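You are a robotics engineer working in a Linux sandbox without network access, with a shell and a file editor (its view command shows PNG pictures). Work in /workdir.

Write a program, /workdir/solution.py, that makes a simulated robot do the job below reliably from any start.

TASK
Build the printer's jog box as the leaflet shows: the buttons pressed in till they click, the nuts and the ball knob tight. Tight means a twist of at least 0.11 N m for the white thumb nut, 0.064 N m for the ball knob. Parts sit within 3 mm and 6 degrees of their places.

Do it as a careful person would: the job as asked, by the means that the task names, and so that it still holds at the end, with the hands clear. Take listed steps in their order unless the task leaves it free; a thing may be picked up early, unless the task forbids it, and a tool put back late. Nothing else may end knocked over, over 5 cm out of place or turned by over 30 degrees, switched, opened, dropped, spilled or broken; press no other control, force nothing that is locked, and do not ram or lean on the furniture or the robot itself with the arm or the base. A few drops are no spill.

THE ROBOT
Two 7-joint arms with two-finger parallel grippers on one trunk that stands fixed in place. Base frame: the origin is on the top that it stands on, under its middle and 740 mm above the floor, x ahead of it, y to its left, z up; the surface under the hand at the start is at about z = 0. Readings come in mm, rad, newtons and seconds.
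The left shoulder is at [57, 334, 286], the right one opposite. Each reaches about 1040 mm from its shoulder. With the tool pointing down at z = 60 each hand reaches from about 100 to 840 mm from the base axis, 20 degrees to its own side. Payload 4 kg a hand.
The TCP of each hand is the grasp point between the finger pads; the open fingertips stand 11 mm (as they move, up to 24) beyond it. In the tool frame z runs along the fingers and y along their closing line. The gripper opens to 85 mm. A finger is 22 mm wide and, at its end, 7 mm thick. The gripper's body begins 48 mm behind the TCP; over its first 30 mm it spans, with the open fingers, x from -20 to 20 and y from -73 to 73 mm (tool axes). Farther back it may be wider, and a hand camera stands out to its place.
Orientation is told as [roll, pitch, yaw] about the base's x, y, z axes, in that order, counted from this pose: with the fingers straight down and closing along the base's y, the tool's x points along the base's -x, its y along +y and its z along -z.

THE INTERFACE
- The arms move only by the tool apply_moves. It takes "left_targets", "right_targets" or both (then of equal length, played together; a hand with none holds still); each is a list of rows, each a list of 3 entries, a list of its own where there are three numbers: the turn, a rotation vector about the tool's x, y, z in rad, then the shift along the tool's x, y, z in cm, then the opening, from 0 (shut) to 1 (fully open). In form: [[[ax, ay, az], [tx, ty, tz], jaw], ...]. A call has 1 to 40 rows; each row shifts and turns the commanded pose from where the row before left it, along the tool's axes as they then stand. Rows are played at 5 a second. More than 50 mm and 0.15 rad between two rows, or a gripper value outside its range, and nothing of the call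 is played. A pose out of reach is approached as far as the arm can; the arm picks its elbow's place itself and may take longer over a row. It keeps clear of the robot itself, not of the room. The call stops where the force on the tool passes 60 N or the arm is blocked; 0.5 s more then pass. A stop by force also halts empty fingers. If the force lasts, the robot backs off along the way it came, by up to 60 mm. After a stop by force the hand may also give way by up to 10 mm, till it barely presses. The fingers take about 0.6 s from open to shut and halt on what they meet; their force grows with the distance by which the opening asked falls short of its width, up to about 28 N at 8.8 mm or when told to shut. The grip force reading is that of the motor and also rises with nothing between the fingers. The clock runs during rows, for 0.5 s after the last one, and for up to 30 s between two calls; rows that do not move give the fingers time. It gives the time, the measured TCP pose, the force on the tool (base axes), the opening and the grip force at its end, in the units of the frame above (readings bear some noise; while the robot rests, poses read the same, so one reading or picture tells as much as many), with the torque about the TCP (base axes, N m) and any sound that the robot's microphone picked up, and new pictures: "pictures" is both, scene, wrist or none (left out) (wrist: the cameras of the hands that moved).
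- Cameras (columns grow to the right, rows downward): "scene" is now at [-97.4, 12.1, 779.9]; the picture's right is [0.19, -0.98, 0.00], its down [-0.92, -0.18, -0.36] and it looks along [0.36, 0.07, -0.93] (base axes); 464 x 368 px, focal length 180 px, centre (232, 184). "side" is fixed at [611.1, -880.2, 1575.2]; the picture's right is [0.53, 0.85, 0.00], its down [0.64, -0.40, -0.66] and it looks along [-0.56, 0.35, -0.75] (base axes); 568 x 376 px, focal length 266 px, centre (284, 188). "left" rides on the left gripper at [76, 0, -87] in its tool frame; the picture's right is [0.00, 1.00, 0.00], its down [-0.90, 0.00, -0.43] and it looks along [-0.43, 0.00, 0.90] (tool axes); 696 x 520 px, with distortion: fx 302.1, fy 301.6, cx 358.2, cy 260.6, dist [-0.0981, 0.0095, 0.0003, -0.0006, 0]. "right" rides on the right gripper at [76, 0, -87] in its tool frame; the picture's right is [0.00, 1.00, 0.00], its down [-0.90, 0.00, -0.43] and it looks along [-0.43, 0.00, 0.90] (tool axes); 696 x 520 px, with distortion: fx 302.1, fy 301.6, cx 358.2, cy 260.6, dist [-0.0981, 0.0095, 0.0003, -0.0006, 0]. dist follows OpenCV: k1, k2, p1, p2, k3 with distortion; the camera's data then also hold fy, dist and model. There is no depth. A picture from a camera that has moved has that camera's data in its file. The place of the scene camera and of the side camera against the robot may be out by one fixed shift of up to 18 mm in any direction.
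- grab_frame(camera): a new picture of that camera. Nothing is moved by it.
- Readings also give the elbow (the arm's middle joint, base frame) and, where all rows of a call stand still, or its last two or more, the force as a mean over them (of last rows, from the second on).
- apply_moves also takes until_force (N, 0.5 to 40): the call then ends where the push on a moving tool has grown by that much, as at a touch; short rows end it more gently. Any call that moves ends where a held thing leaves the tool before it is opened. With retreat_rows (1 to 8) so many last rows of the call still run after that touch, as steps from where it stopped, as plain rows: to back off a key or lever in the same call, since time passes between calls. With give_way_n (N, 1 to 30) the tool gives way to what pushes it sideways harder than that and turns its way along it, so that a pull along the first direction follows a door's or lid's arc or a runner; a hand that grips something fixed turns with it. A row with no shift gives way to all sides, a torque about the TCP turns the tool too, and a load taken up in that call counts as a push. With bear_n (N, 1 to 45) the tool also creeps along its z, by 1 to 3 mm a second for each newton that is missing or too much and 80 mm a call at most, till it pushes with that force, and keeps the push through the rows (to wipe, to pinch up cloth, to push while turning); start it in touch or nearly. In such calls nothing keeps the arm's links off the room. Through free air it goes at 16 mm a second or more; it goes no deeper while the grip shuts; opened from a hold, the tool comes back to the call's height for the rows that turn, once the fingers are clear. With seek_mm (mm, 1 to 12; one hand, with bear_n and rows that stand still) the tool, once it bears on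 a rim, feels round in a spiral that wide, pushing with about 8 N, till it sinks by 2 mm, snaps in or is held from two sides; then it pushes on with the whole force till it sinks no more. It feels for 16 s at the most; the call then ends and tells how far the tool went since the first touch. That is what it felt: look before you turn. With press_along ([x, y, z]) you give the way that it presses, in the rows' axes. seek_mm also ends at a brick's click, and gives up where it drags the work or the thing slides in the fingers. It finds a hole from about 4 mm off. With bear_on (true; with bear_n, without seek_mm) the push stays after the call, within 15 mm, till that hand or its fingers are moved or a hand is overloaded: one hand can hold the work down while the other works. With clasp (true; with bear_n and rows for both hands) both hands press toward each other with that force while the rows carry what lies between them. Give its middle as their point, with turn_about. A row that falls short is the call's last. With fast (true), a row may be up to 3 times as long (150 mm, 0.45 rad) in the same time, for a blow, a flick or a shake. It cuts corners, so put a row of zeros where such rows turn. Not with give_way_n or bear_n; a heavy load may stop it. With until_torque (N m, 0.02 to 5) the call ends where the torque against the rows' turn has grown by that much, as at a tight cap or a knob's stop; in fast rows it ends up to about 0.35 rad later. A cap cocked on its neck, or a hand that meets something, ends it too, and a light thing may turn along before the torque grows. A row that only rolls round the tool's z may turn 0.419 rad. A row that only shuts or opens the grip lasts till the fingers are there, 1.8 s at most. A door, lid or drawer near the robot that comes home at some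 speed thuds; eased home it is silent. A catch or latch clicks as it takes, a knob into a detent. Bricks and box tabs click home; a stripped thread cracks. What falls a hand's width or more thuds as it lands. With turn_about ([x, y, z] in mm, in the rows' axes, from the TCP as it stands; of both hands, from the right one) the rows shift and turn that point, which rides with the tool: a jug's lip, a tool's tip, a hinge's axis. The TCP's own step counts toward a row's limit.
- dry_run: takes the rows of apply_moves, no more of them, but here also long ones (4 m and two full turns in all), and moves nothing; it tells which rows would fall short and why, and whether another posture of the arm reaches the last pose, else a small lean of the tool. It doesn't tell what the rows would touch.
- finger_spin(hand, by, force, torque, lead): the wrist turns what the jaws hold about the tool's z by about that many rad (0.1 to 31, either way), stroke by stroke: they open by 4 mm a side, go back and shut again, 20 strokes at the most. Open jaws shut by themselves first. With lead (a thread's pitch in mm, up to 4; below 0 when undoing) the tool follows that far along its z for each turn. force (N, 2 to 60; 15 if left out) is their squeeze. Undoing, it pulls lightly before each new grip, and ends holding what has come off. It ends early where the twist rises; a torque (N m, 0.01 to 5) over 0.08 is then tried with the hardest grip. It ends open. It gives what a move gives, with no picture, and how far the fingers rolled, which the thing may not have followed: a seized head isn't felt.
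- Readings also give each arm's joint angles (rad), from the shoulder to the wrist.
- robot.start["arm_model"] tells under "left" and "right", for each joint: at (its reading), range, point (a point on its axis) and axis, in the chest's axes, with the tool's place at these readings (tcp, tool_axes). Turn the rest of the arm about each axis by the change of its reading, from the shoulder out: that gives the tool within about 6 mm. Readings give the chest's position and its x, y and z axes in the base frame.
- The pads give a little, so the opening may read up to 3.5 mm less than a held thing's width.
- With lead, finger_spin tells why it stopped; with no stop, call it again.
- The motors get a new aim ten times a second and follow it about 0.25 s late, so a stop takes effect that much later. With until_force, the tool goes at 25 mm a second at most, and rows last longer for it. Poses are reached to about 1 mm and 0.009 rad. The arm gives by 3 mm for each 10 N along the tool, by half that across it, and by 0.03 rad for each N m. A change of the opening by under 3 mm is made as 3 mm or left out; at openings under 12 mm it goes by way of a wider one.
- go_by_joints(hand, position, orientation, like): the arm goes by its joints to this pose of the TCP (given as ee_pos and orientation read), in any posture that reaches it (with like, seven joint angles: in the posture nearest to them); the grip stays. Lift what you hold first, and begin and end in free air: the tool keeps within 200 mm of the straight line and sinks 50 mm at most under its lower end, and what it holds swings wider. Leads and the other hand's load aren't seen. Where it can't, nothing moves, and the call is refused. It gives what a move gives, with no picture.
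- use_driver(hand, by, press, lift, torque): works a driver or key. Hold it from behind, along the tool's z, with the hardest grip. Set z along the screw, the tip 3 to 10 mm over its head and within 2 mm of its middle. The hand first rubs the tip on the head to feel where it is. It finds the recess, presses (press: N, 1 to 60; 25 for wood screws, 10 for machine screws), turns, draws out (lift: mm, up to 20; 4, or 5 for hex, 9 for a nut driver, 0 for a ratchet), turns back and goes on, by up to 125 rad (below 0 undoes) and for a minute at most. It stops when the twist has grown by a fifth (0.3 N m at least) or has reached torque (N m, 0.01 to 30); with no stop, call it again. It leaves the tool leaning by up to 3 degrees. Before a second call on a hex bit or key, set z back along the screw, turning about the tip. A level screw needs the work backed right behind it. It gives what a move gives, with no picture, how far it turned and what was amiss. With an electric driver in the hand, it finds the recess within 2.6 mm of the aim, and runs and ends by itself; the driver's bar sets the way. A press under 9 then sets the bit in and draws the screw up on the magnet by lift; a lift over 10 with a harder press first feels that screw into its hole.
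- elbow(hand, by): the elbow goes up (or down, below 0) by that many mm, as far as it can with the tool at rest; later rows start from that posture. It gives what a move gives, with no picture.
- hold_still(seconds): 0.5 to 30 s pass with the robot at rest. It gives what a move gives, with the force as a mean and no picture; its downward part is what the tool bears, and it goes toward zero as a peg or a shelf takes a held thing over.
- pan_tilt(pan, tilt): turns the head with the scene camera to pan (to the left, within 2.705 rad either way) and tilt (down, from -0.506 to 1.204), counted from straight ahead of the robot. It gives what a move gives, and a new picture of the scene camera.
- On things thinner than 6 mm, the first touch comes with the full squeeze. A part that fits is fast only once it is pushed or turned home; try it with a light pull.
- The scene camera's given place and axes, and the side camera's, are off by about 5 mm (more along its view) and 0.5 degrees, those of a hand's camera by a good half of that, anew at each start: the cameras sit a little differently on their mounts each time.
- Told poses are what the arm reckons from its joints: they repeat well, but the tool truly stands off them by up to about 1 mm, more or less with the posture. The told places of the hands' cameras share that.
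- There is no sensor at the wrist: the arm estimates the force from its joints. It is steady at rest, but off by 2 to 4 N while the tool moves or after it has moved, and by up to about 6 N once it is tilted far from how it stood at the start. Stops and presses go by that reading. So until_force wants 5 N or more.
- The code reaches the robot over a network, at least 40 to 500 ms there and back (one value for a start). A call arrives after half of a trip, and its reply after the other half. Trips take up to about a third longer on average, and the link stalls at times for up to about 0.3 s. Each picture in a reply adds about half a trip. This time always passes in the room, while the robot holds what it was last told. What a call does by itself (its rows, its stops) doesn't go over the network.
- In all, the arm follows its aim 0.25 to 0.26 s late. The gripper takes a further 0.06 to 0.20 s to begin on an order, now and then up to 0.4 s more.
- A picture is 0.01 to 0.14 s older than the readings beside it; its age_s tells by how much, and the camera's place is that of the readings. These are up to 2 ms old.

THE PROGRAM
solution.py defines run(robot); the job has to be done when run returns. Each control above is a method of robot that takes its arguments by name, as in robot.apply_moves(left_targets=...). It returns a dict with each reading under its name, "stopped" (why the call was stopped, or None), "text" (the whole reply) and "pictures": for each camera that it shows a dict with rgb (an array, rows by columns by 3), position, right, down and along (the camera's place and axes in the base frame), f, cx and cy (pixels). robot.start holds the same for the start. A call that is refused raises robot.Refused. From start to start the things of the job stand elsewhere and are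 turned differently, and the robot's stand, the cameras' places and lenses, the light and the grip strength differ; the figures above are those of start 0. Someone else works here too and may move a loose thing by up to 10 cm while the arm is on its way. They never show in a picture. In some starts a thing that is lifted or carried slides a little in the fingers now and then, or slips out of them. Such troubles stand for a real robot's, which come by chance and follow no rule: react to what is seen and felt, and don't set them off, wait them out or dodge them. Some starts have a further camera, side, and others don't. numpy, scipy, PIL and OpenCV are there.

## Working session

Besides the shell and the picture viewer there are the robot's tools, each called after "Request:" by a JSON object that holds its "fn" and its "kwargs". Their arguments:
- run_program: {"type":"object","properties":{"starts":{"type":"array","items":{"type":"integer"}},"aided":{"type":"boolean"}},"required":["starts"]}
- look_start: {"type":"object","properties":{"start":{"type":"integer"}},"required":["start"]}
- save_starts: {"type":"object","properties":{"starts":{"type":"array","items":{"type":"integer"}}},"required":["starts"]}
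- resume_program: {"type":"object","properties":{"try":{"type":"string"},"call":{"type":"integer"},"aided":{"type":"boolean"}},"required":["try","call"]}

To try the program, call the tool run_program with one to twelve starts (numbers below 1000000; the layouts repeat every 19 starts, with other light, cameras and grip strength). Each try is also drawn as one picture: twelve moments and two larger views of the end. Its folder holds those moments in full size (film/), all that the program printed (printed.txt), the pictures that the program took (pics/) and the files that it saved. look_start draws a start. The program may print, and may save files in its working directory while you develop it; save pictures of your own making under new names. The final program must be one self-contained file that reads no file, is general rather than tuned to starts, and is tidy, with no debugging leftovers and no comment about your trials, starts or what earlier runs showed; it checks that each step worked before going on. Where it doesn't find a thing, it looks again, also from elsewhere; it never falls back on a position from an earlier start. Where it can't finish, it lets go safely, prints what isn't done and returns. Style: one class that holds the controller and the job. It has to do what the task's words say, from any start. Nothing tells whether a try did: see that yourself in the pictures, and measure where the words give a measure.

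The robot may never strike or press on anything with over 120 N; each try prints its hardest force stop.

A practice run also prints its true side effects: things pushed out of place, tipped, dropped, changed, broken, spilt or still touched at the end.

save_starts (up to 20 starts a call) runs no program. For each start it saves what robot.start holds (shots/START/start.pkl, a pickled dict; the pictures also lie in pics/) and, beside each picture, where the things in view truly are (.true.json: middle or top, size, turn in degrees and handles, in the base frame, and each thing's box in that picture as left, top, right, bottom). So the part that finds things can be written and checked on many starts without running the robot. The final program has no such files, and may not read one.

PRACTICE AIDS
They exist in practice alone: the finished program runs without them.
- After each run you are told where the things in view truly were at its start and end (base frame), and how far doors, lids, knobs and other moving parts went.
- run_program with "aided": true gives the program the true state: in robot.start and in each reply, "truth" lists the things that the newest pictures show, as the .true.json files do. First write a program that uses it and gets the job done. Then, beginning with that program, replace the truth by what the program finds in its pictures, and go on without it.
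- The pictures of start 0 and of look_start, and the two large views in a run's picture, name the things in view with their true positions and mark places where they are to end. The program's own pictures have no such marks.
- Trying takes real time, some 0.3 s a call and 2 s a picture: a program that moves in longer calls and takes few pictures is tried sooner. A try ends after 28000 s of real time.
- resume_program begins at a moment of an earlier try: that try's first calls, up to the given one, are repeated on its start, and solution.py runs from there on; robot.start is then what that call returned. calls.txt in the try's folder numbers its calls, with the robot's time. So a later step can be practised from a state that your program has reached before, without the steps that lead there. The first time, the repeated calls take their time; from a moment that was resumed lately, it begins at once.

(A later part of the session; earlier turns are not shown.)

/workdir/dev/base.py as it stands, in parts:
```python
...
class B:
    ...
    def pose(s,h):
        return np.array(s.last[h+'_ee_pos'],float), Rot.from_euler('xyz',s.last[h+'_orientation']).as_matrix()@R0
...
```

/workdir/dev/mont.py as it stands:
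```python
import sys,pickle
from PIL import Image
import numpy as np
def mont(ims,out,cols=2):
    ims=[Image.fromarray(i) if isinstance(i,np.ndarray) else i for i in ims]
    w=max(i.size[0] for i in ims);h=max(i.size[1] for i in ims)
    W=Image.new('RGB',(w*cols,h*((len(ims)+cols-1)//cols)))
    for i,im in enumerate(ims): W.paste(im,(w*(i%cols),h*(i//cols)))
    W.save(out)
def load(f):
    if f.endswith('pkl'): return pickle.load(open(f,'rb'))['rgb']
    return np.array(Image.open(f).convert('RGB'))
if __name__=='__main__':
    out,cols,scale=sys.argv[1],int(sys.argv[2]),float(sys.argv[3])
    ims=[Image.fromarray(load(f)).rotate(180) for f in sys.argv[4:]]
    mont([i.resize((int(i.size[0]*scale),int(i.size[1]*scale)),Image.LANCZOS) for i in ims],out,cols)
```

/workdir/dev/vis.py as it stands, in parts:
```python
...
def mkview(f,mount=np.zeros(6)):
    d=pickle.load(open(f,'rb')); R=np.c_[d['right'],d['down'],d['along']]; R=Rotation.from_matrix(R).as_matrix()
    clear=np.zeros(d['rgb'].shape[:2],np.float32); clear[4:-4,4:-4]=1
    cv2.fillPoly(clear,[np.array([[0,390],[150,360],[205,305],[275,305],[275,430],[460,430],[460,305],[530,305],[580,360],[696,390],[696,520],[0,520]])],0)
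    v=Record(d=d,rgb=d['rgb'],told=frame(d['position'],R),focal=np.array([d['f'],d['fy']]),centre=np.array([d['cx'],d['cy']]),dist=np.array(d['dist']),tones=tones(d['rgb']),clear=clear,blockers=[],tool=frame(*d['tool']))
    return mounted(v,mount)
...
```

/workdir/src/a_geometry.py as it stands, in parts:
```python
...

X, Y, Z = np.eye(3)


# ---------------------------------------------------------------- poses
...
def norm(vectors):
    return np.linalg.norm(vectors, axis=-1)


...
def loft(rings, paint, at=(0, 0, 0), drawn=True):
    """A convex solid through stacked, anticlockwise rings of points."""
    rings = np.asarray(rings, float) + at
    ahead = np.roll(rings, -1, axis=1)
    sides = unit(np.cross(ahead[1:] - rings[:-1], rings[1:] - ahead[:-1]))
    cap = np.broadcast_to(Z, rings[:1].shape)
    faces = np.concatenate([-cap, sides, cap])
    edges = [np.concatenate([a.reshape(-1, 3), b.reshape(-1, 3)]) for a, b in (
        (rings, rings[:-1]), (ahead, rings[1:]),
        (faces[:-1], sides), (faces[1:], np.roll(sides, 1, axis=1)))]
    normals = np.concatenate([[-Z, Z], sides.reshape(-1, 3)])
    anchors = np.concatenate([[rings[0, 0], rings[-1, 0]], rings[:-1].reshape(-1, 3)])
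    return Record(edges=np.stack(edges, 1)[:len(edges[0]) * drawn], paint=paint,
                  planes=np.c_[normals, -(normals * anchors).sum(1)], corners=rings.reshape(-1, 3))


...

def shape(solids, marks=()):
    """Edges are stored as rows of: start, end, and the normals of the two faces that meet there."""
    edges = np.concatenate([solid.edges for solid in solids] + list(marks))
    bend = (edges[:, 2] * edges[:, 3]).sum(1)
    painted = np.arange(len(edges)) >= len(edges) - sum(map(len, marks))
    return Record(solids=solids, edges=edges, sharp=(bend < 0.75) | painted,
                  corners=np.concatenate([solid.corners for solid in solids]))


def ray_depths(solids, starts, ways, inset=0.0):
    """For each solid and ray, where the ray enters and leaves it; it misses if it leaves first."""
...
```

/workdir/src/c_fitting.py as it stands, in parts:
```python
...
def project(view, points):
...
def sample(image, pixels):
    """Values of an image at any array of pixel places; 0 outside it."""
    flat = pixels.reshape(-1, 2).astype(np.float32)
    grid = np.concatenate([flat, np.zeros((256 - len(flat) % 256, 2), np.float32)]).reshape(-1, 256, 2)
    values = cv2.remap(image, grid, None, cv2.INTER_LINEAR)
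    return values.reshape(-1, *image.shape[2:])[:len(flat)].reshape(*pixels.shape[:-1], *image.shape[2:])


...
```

View /tmp/a.png

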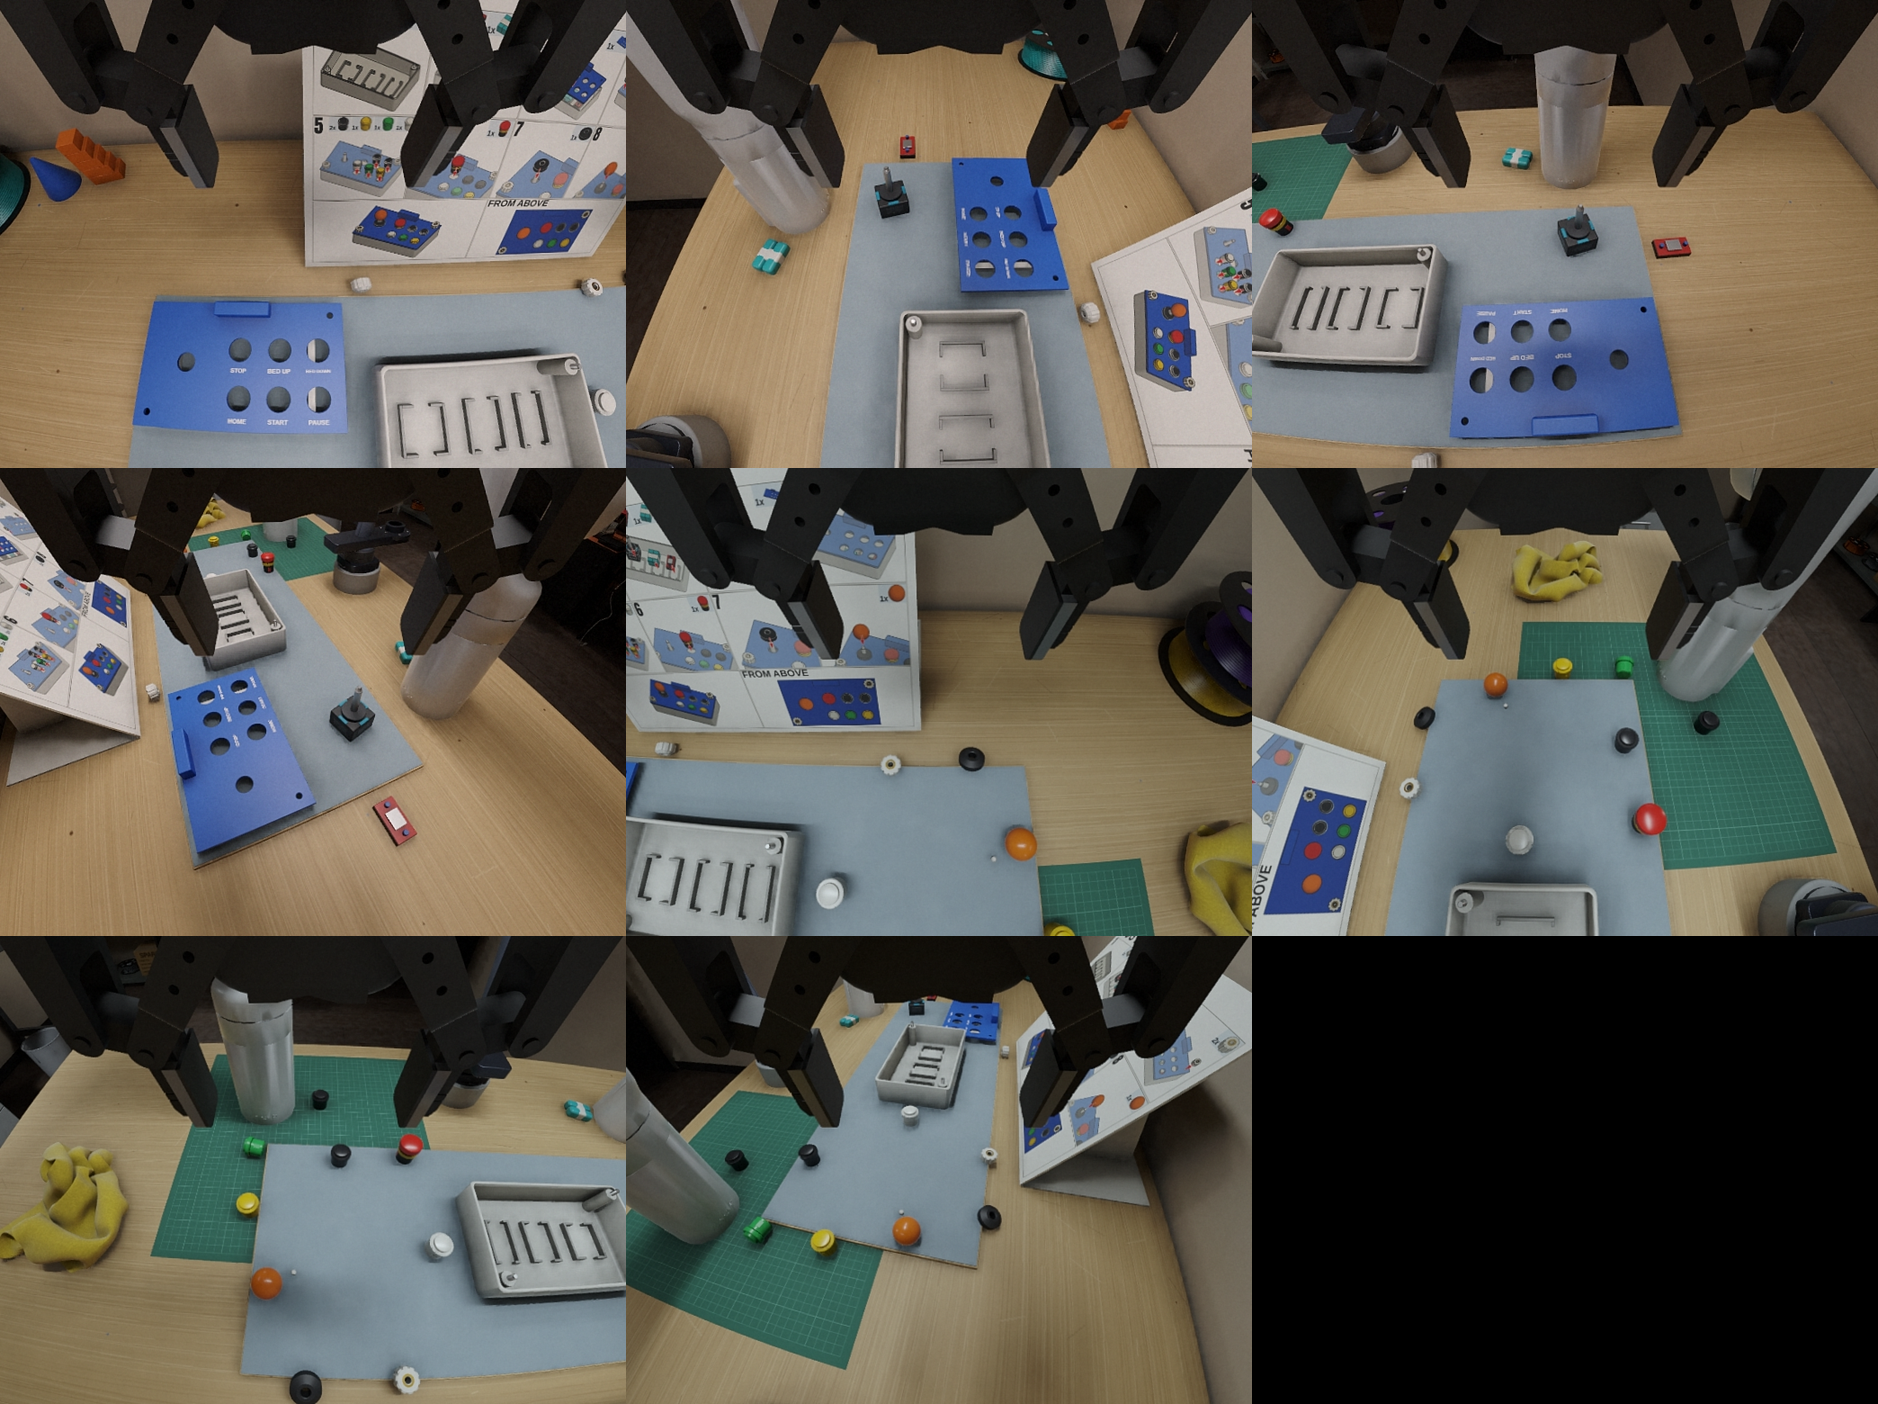

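```bash
cd /workdir; cut -c1-520 runs/006_start0/printed.txt | grep -v '^go\|^grip ' | head -60; ls runs/006_start0/film
```

```text
gripped t 229.3 [409.0, -74.3, 35.1] [0.002, -0.002, -1.569] F [-1.3, -2.2, 1.2] M [0.35, -0.16, 0.02] w 23.7 28.0 | 
nut down, bottom 64.1 t 237.3 [396.1, -1.8, 91.1] [0.002, -0.002, -1.569] F [-0.6, -0.5, 1.4] M [0.04, -0.12, 0.28] w 23.7 27.8 | stopped in row 7 (right hand): the force on the tool changed by as much as was asked; the commanded pose now lies on the row's line, as far along as the tool got
   TRUTH {'name': 'white thumb nut', 'centre': [396.0, -2.0, 71.0], 'yaw': 71.0, 'tilt': 0, 'foot_top_z': [64.0, 78.0]}
   TRUTH {'name': 'white thumb nut', 'centre': [452.0, -90.0, 15.0], 'yaw': 29.0, 'tilt': 0, 'foot_top_z': [8.0, 22.0]}
spin t 300.0 [396.5, -2.0, 89.0] [0.007, -0.004, 0.345] F [-0.2, -1.4, 0.0] M [0.14, -0.05, 0.12] w 35.5 0.0 | fingers rolled: 16.93 | strokes: 6
   TRUTH {'name': 'joystick unit', 'centre': [344.0, 154.0, 51.0], 'yaw': 0.0, 'tilt': 0, 'foot_top_z': [12.0, 90.0]}
   TRUTH {'name': 'battery block', 'centre': [224.0, 299.0, 17.0], 'yaw': -142.0, 'tilt': 0, 'foot_top_z': [8.0, 25.0]}
   TRUTH {'name': 'button panel', 'centre': [345.0, 94.0, 67.0], 'yaw': -90.0, 'tilt': 0, 'foot_top_z': [54.0, 79.0]}
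   TRUTH {'name': 'dust collar', 'centre': [462.0, -331.0, 6.0], 'yaw': -13.0, 'tilt': 0, 'foot_top_z': [0.0, 12.0]}
   TRUTH {'name': 'white thumb nut', 'centre': [396.0, -2.0, 69.0], 'yaw': -178.0, 'tilt': 0, 'foot_top_z': [62.0, 76.0]}
   TRUTH {'name': 'white thumb nut', 'centre': [452.0, -90.0, 15.0], 'yaw': 29.0, 'tilt': 0, 'foot_top_z': [8.0, 22.0]}
   TRUTH {'name': 'white push button', 'centre': [144.0, -44.0, 14.0], 'yaw': -134.0, 'tilt': 0, 'foot_top_z': [0.0, 29.0]}
   TRUTH {'name': 'green push button', 'centre': [296.0, -309.0, 14.0], 'yaw': -59.0, 'tilt': 0, 'foot_top_z': [0.0, 29.0]}
   TRUTH {'name': 'yellow push button', 'centre': [293.0, -135.0, 22.0], 'yaw': -49.0, 'tilt': 0, 'foot_top_z': [8.0, 37.0]}
   TRUTH {'name': 'black push button', 'centre': [170.0, -134.0, 14.0], 'yaw': -116.0, 'tilt': 0, 'foot_top_z': [0.0, 29.0]}
   TRUTH {'name': 'black push button', 'centre': [62.0, -104.0, 14.0], 'yaw': -149.0, 'tilt': 0, 'foot_top_z': [0.0, 29.0]}
   TRUTH {'name': 'stop button', 'centre': [254.0, -218.0, 28.0], 'yaw': 22.0, 'tilt': 0, 'foot_top_z': [8.0, 49.0]}
   TRUTH {'name': 'jog box parts board', 'centre': [340.0, 100.0, 10.0], 'yaw': -90.0, 'tilt': 0, 'foot_top_z': [0.0, 20.0]}
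spin t 370.4 [395.5, -2.3, 87.8] [-0.004, -0.005, 0.344] F [-0.4, -1.6, -0.5] M [0.15, -0.18, 0.16] w 35.5 0.1 | fingers rolled: 15.708 | strokes: 6
   TRUTH {'name': 'joystick unit', 'centre': [344.0, 154.0, 51.0], 'yaw': 0.0, 'tilt': 0, 'foot_top_z': [12.0, 90.0]}
   TRUTH {'name': 'battery block', 'centre': [224.0, 299.0, 17.0], 'yaw': -142.0, 'tilt': 0, 'foot_top_z': [8.0, 25.0]}
   TRUTH {'name': 'button panel', 'centre': [344.0, 94.0, 67.0], 'yaw': -90.0, 'tilt': 0, 'foot_top_z': [54.0, 79.0]}
   TRUTH {'name': 'dust collar', 'centre': [462.0, -331.0, 6.0], 'yaw': -13.0, 'tilt': 0, 'foot_top_z': [0.0, 12.0]}
   TRUTH {'name': 'white thumb nut', 'centre': [395.0, -3.0, 66.0], 'yaw': 4.0, 'tilt': 0, 'foot_top_z': [59.0, 73.0]}
   TRUTH {'name': 'white thumb nut', 'centre': [452.0, -90.0, 15.0], 'yaw': 29.0, 'tilt': 0, 'foot_top_z': [8.0, 22.0]}
   TRUTH {'name': 'white push button', 'centre': [144.0, -44.0, 14.0], 'yaw': -134.0, 'tilt': 0, 'foot_top_z': [0.0, 29.0]}
   TRUTH {'name': 'green push button', 'centre': [296.0, -309.0, 14.0], 'yaw': -59.0, 'tilt': 0, 'foot_top_z': [0.0, 29.0]}
   TRUTH {'name': 'yellow push button', 'centre': [293.0, -135.0, 22.0], 'yaw': -49.0, 'tilt': 0, 'foot_top_z': [8.0, 37.0]}
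   TRUTH {'name': 'black push button', 'centre': [170.0, -134.0, 14.0], 'yaw': -116.0, 'tilt': 0, 'foot_top_z': [0.0, 29.0]}
   TRUTH {'name': 'black push button', 'centre': [62.0, -104.0, 14.0], 'yaw': -149.0, 'tilt': 0, 'foot_top_z': [0.0, 29.0]}
   TRUTH {'name': 'stop button', 'centre': [254.0, -218.0, 28.0], 'yaw': 22.0, 'tilt': 0, 'foot_top_z': [8.0, 49.0]}
   TRUTH {'name': 'jog box parts board', 'centre': [340.0, 100.0, 10.0], 'yaw': -90.0, 'tilt': 0, 'foot_top_z': [0.0, 20.0]}
spin t 392.9 [394.6, -2.3, 87.8] [-0.005, -0.002, 2.299] F [-0.6, -1.1, -1.4] M [0.14, -0.1, 0.09] w 35.5 0.0 | fingers rolled: 1.065 | strokes: 3 | stopped: the twist at the wrist rose to the torque asked for
   TRUTH {'name': 'joystick unit', 'centre': [344.0, 154.0, 51.0], 'yaw': 0.0, 'tilt': 0, 'foot_top_z': [12.0, 90.0]}
   TRUTH {'name': 'battery block', 'centre': [224.0, 299.0, 17.0], 'yaw': -142.0, 'tilt': 0, 'foot_top_z': [8.0, 25.0]}
   TRUTH {'name': 'button panel', 'centre': [344.0, 94.0, 67.0], 'yaw': -90.0, 'tilt': 0, 'foot_top_z': [54.0, 79.0]}
   TRUTH {'name': 'dust collar', 'centre': [462.0, -331.0, 6.0], 'yaw': -13.0, 'tilt': 0, 'foot_top_z': [0.0, 12.0]}
   TRUTH {'name': 'white thumb nut', 'centre': [395.0, -3.0, 66.0], 'yaw': -63.0, 'tilt': 0, 'foot_top_z': [59.0, 73.0]}
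   TRUTH {'name': 'white thumb nut', 'centre': [452.0, -90.0, 15.0], 'yaw': 29.0, 'tilt': 0, 'foot_top_z': [8.0, 22.0]}
   TRUTH {'name': 'white push button', 'centre': [144.0, -44.0, 14.0], 'yaw': -134.0, 'tilt': 0, 'foot_top_z': [0.0, 29.0]}
   TRUTH {'name': 'green push button', 'centre': [296.0, -309.0, 14.0], 'yaw': -59.0, 'tilt': 0, 'foot_top_z': [0.0, 29.0]}
   TRUTH {'name': 'yellow push button', 'centre': [293.0, -135.0, 22.0], 'yaw': -49.0, 'tilt': 0, 'foot_top_z': [8.0, 37.0]}
   TRUTH {'name': 'black push button', 'centre': [170.0, -134.0, 14.0], 'yaw': -116.0, 'tilt': 0, 'foot_top_z': [0.0, 29.0]}
   TRUTH {'name': 'black push button', 'centre': [62.0, -104.0, 14.0], 'yaw': -149.0, 'tilt': 0, 'foot_top_z': [0.0, 29.0]}
   TRUTH {'name': 'stop button', 'centre': [254.0, -218.0, 28.0], 'yaw': 22.0, 'tilt': 0, 'foot_top_z': [8.0, 49.0]}
   TRUTH {'name': 'jog box parts board', 'centre': [340.0, 100.0, 10.0], 'yaw': -90.0, 'tilt': 0, 'foot_top_z': [0.0, 20.0]}
gripped t 404.6 [452.8, -90.1, 34.9] [-0.003, 0.002, 1.873] F [-0.6, 0.9, -0.4] M [-0.19, -0.14, 0.1] w 23.7 27.8 | 
nut down, bottom 63.8 t 416.6 [294.4, 190.3, 90.8] [-0.001, -0.004, 1.873] F [-0.6, -2.6, 1.3] M [0.5, -0.04, 0.1] w 23.3 27.9 | stopped in row 8 (right hand): the force on the tool changed by as much as was asked; the commanded pose now lies on the row's line, as far along as the tool got
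   TRUTH {'name': 'white thumb nut', 'centre': [395.0, -2.0, 66.0], 'yaw': -63.0, 'tilt': 0, 'foot_top_z': [59.0, 73.0]}
   TRUTH {'name': 'white thumb nut', 'centre': [294.0, 191.0, 71.0], 'yaw': 30.0, 'tilt': 0, 'foot_top_z': [64.0, 78.0]}
spin t 486.6 [294.6, 191.0, 87.9] [0.01, -0.007, 0.995] F [-0.4, -2.7, -0.3] M [0.53, -0.09, 0.1] w 35.5 0.0 | fingers rolled: 16.581 | strokes: 6
   TRUTH {'name': 'joystick unit', 'centre': [346.0, 154.0, 51.0], 'yaw': -1.0, 'tilt': 0, 'foot_top_z': [12.0, 90.0]}
   TRUTH {'name': 'battery block', 'centre': [224.0, 299.0, 17.0], 'yaw': -142.0, 'tilt': 0, 'foot_top_z': [8.0, 25.0]}
   TRUTH {'name': 'button panel', 'centre': [344.0, 95.0, 67.0], 'yaw': -91.0, 'tilt': 0, 'foot_top_z': [54.0, 79.0]}
   TRUTH {'name': 'dust collar', 'centre': [462.0, -331.0, 6.0], 'yaw': -13.0, 'tilt': 0, 'foot_top_z': [0.0, 12.0]}
   TRUTH {'name': 'white thumb nut', 'centre': [395.0, -2.0, 66.0], 'yaw': -63.0, 'tilt': 0, 'foot_top_z': [59.0, 73.0]}
   TRUTH {'name': 'white thumb nut', 'centre': [294.0, 191.0, 69.0], 'yaw': 161.0, 'tilt': 0, 'foot_top_z': [62.0, 76.0]}
   TRUTH {'name': 'white push button', 'centre': [144.0, -44.0, 14.0], 'yaw': -134.0, 'tilt': 0, 'foot_top_z': [0.0, 29.0]}
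   TRUTH {'name': 'green push button', 'centre': [296.0, -309.0, 14.0], 'yaw': -59.0, 'tilt': 0, 'foot_top_z': [0.0, 29.0]}
   TRUTH {'name': 'yellow push button', 'centre': [293.0, -135.0, 22.0], 'yaw': -49.0, 'tilt': 0, 'foot_top_z': [8.0, 37.0]}
00_0s.png
01_35s.png
02_70s.png
03_95s.png
04_115s.png
05_147s.png
06_175s.png
07_229s.png
08_393s.png
09_587s.png
10_686s.png
11_892s.png
```

View /workdir/runs/006_start0/film.png

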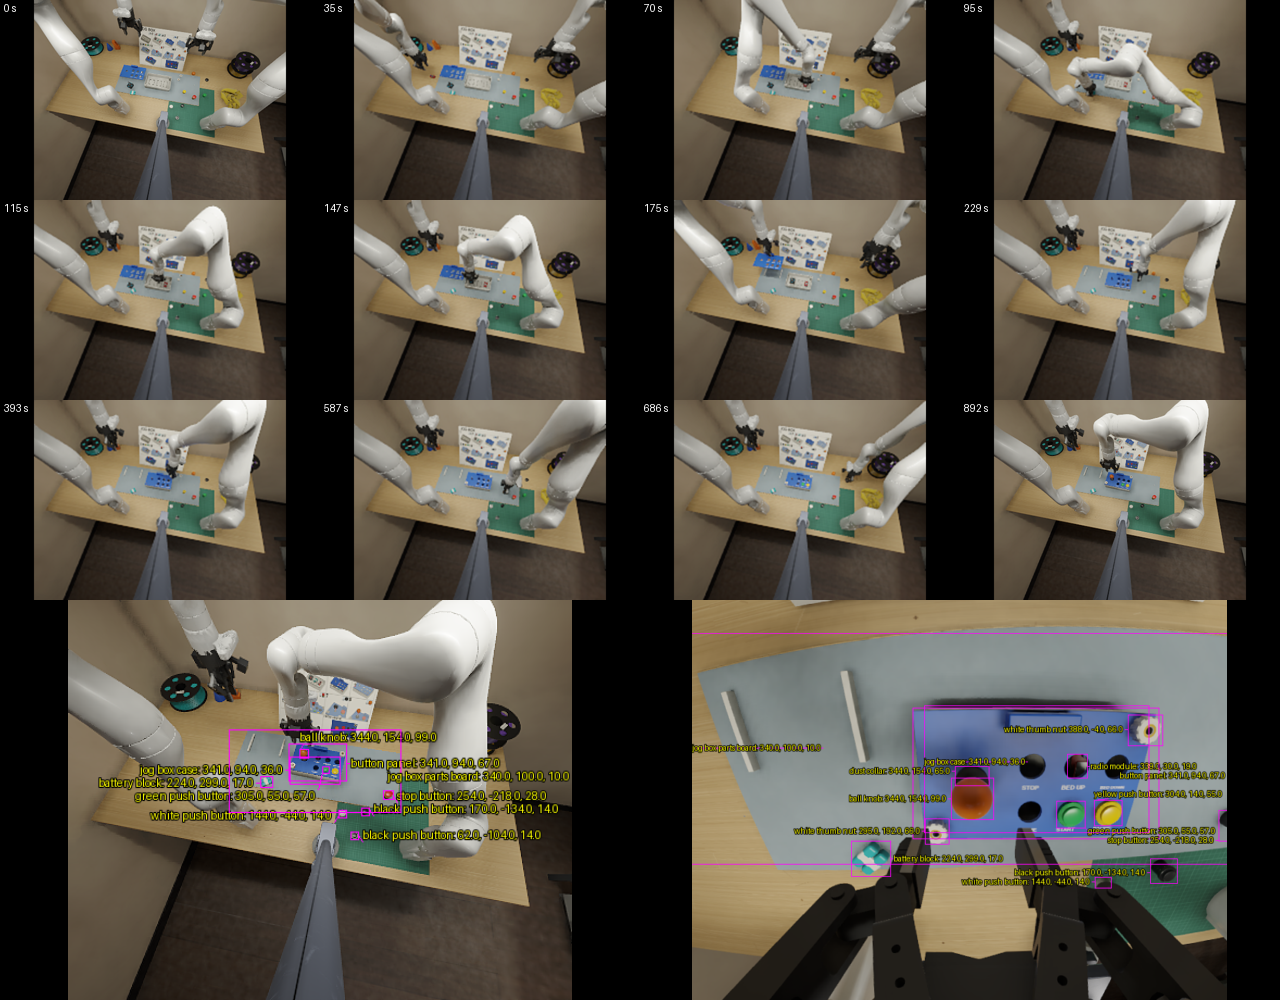

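```bash
cd /workdir; cat > dev/c1.py <<'E'
from vis import *
import glob
for s in range(1,9):
  for h in 'lr':
    out=[]
    for k in range(4):
        v=mkview(f'/workdir/runs/007_start{s}/s{k}{h}.pkl'); T={t['name']:t for t in v.d['truth']}
        if 'jog box case' not in T: continue
        c=np.array(T['jog box case']['centre'],float)
        g=np.stack(np.meshgrid(np.arange(-135,136,5),np.arange(-360,361,5)),-1).reshape(-1,2)
        g=g[(abs(g[:,1])>150)&~((g[:,1]>0)&(g[:,0]>-30))]
        P=np.c_[g+c[:2],np.full(len(g),8)]; px=project(v,P); ok=sample(v.clear,px)>.99
        col=sample(v.rgb.astype(np.float32),px[ok])
        if ok.sum()>200: out.append(str(np.median(col,0).astype(int)))
    print(s,h,' '.join(out))
E
cd dev; python3 c1.py; cd ..; python3 dev/mont.py /tmp/a.png 4 0.68 runs/007_start{2,3,4,5,6,8}/s2{l,r}.pkl
```

```text
1 l [132 141 145] [138 147 150] [136 144 148] [130 139 142]
1 r [133 138 138] [111 116 115] [106 111 111] [109 113 113]
2 l [158 171 178] [155 169 175] [152 165 171]
2 r [167 166 166] [126 126 126] [154 153 154]
3 l [162 177 183] [150 165 172] [158 172 178] [158 172 178]
3 r [140 152 155] [126 138 141] [135 147 150] [149 162 165]
4 l [169 177 155] [141 150 131] [149 157 137] [165 173 152]
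4 r [134 141 141] [134 142 143] [142 150 150] [146 154 154]
5 l [126 147 158] [105 123 133] [125 146 157] [132 153 165]
5 r [128 143 151] [122 136 144] [119 133 140] [124 137 144]
6 l [141 150 152] [111 118 119] [132 140 142] [129 137 139]
6 r [122 120 115] [114 113 108] [127 124 119] [129 127 122]
7 l [144 152 158] [132 140 147] [135 142 148]
7 r [123 140 149] [114 130 139] [130 148 157]
8 l [129 137 140] [111 120 122] [130 139 142] [130 139 141]
8 r [120 126 130] [103 108 112] [112 117 121] [111 116 120]
```

View /tmp/a.png

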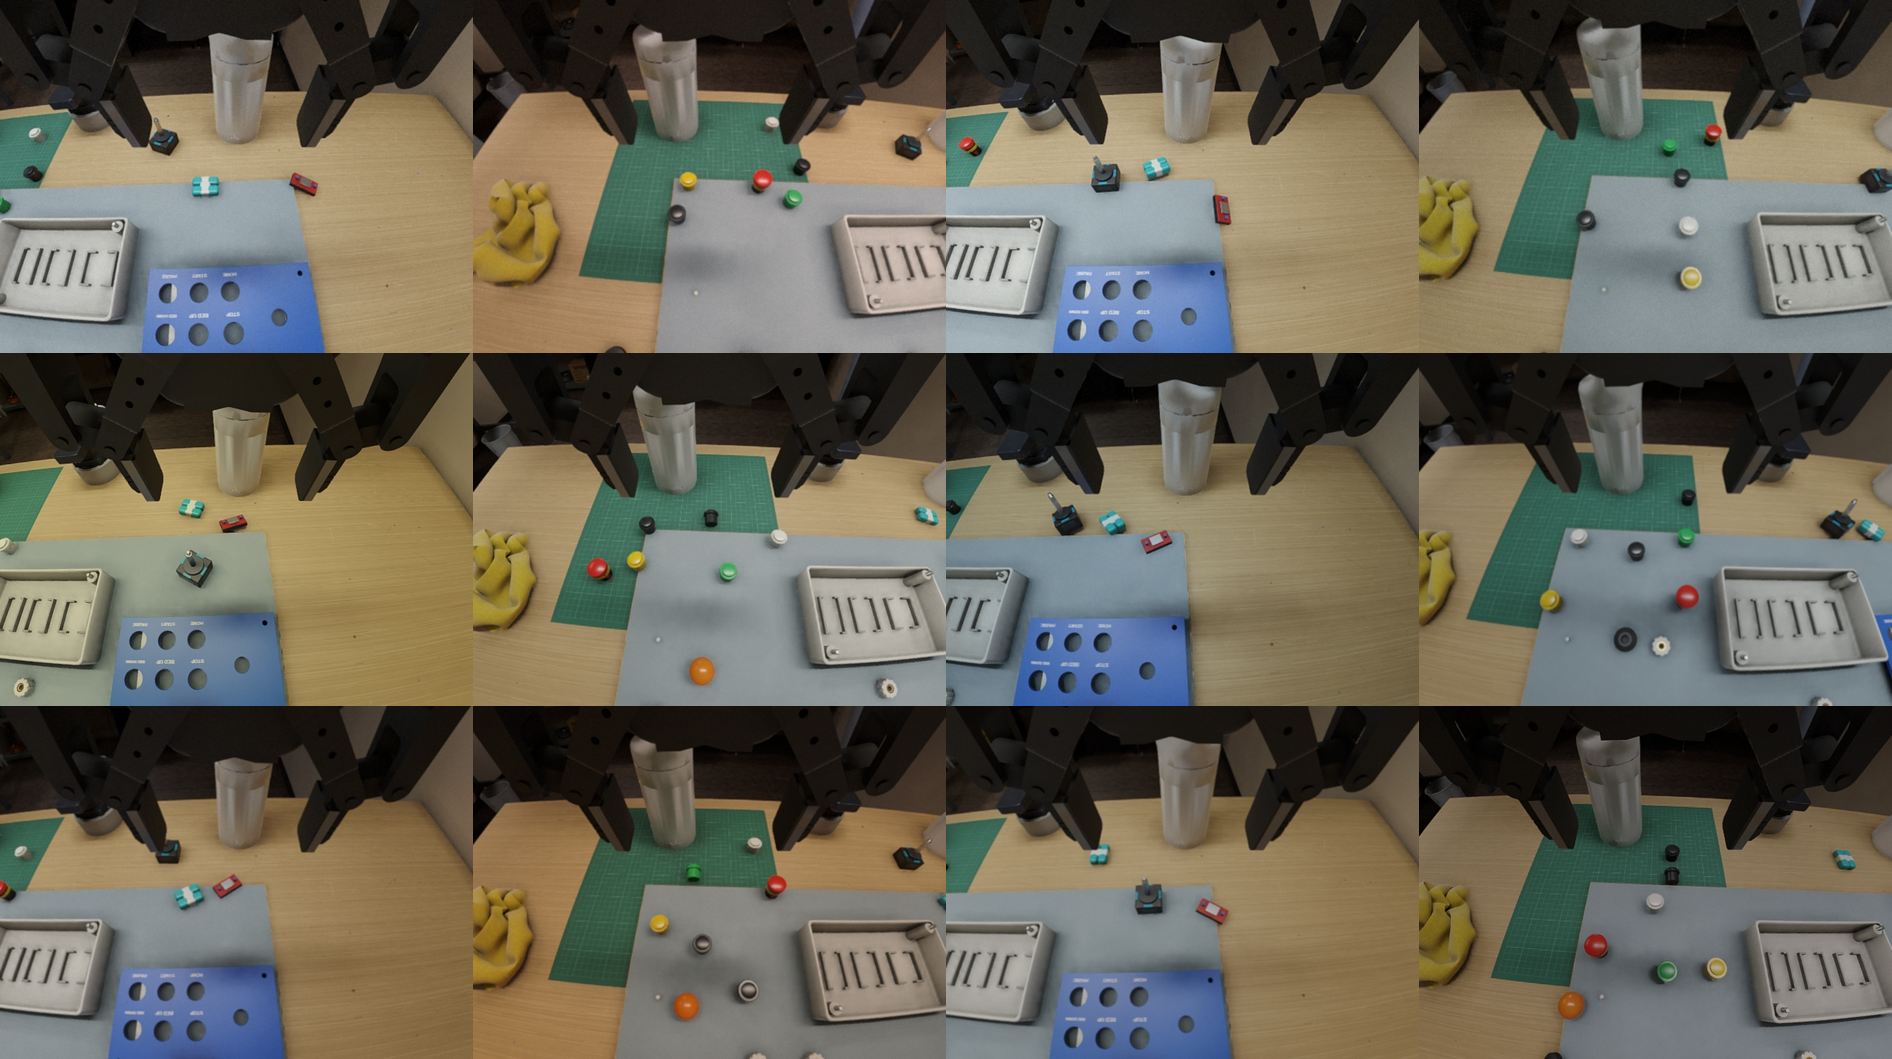

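```bash
cd /workdir
cat > /tmp/edit.py <<'E'
s=open('/workdir/src/a_geometry.py').read()
s=s.replace('''    return Record(edges=np.stack(edges, 1)[:len(edges[0]) * drawn], paint=paint,
                  planes=np.c_[normals, -(normals * anchors).sum(1)], corners=rings.reshape(-1, 3))
''','''    middles = np.broadcast_to(rings.mean(1, keepdims=True), rings.shape)
    skin, skin_ahead = (np.concatenate([middles[:1], r, middles[-1:]]) for r in (rings, ahead))
    quads = np.stack([skin[:-1], skin_ahead[:-1], skin[1:], skin_ahead[1:], faces], 2).reshape(-1, 5, 3)
    return Record(edges=np.stack(edges, 1)[:len(edges[0]) * drawn], paint=paint,
                  planes=np.c_[normals, -(normals * anchors).sum(1)], corners=rings.reshape(-1, 3),
                  triangles=np.concatenate([quads[:, [0, 1, 2, 4]], quads[:, [3, 1, 2, 4]]]))
''')
s=s.replace('''def shape(solids, marks=()):
    """Edges are stored as rows of: start, end, and the normals of the two faces that meet there."""
''','''def directions(count):
    """Unit vectors spread evenly over the sphere."""
    z, around = np.linspace(1, -1, count), np.arange(count) * GOLDEN * 2 * np.pi
    return np.c_[np.sqrt(1 - z * z) * np.cos(around), np.sqrt(1 - z * z) * np.sin(around), z]


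def surface(solids, count):
    """Spots spread evenly over the solids, with the area that each shows from every direction."""
    triangles = np.concatenate([solid.triangles for solid in solids])
    paints = np.concatenate([[solid.paint] * len(solid.triangles) for solid in solids])
    corner, one, other, normal = triangles.transpose(1, 0, 2)
    area = norm(np.cross(one - corner, other - corner)) / 2
    share = (np.arange(count) + 0.5) * area.sum() / count
    which = np.searchsorted(np.cumsum(area), share)
    out = np.sqrt((np.cumsum(area)[which] - share) / area[which])[:, None]
    across = (np.arange(count) * GOLDEN % 1)[:, None]
    spots = corner[which] * (1 - out) + out * (one[which] * across + other[which] * (1 - across))
    normal, shown = normal[which], []
    for way in SIGHTS:
        enter, leave = ray_depths(solids, spots + 0.2 * normal, np.broadcast_to(way, spots.shape))
        shown.append(~((enter < leave) & (leave > 0)).any(0))
    used = (np.array(shown) & (SIGHTS @ normal.T > 0)).any(0)
    return Record(spots=spots[used], normals=normal[used], paints=paints[which][used],
                  shown=np.array(shown)[:, used] * area.sum() / count)


def shape(solids, marks=(), spots=600):
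    """Edges are stored as rows of: start, end, and the normals of the two faces that meet there."""
''')
s=s.replace('''    return Record(solids=solids, edges=edges, sharp=(bend < 0.75) | painted,
                  corners=np.concatenate([solid.corners for solid in solids]))
''','''    corners = np.concatenate([solid.corners for solid in solids])
    middle = (corners.min(0) + corners.max(0)) / 2
    return Record(solids=solids, edges=edges, sharp=(bend < 0.75) | painted, corners=corners,
                  middle=middle, radius=norm(corners - middle).max(), skin=surface(solids, spots))
''')
s=s.replace('''X, Y, Z = np.eye(3)
''','''X, Y, Z = np.eye(3)
GOLDEN = (np.sqrt(5) - 1) / 2
''')
s=s.replace('''def surface(solids''','''SIGHTS = directions(80)


def surface(solids''')
open('/workdir/src/a_geometry.py','w').write(s)
E
python3 /tmp/edit.py
python3 - <<'E'
import sys; sys.path.insert(0,'/workdir/dev')
from vis import *
D='/workdir/runs/004_start0/'
ims=[]
for f,n in [('joy0','joystick'),('joyt1','joystick'),('bat0','battery'),('bat3','battery'),('rad0','radio'),('rad3','radio'),('nut0','nut'),('nut2','nut'),('ball1','ball'),('col0','collar'),('col2','collar'),('yel0','yellow'),('yel2','yellow'),('stop0','stop'),('stop2','stop')]:
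    v=mkview(D+f+'.pkl'); t=[t for t in v.d['truth'] if n in t['name']][0]
    c=project(v,np.array(t['centre'],float)); r=max(t['size'])*0.8*302/norm(np.array(t['centre'])-v.pose[:3,3])
    k=380/(2*r); M=np.array([[-k,0,190+k*c[0]],[0,-k,190+k*c[1]]]); ims.append(cv2.warpAffine(v.rgb,M,(380,380),flags=cv2.INTER_CUBIC))
mont(ims,'/tmp/a.png',5)
E
```

```text
(no output)
```

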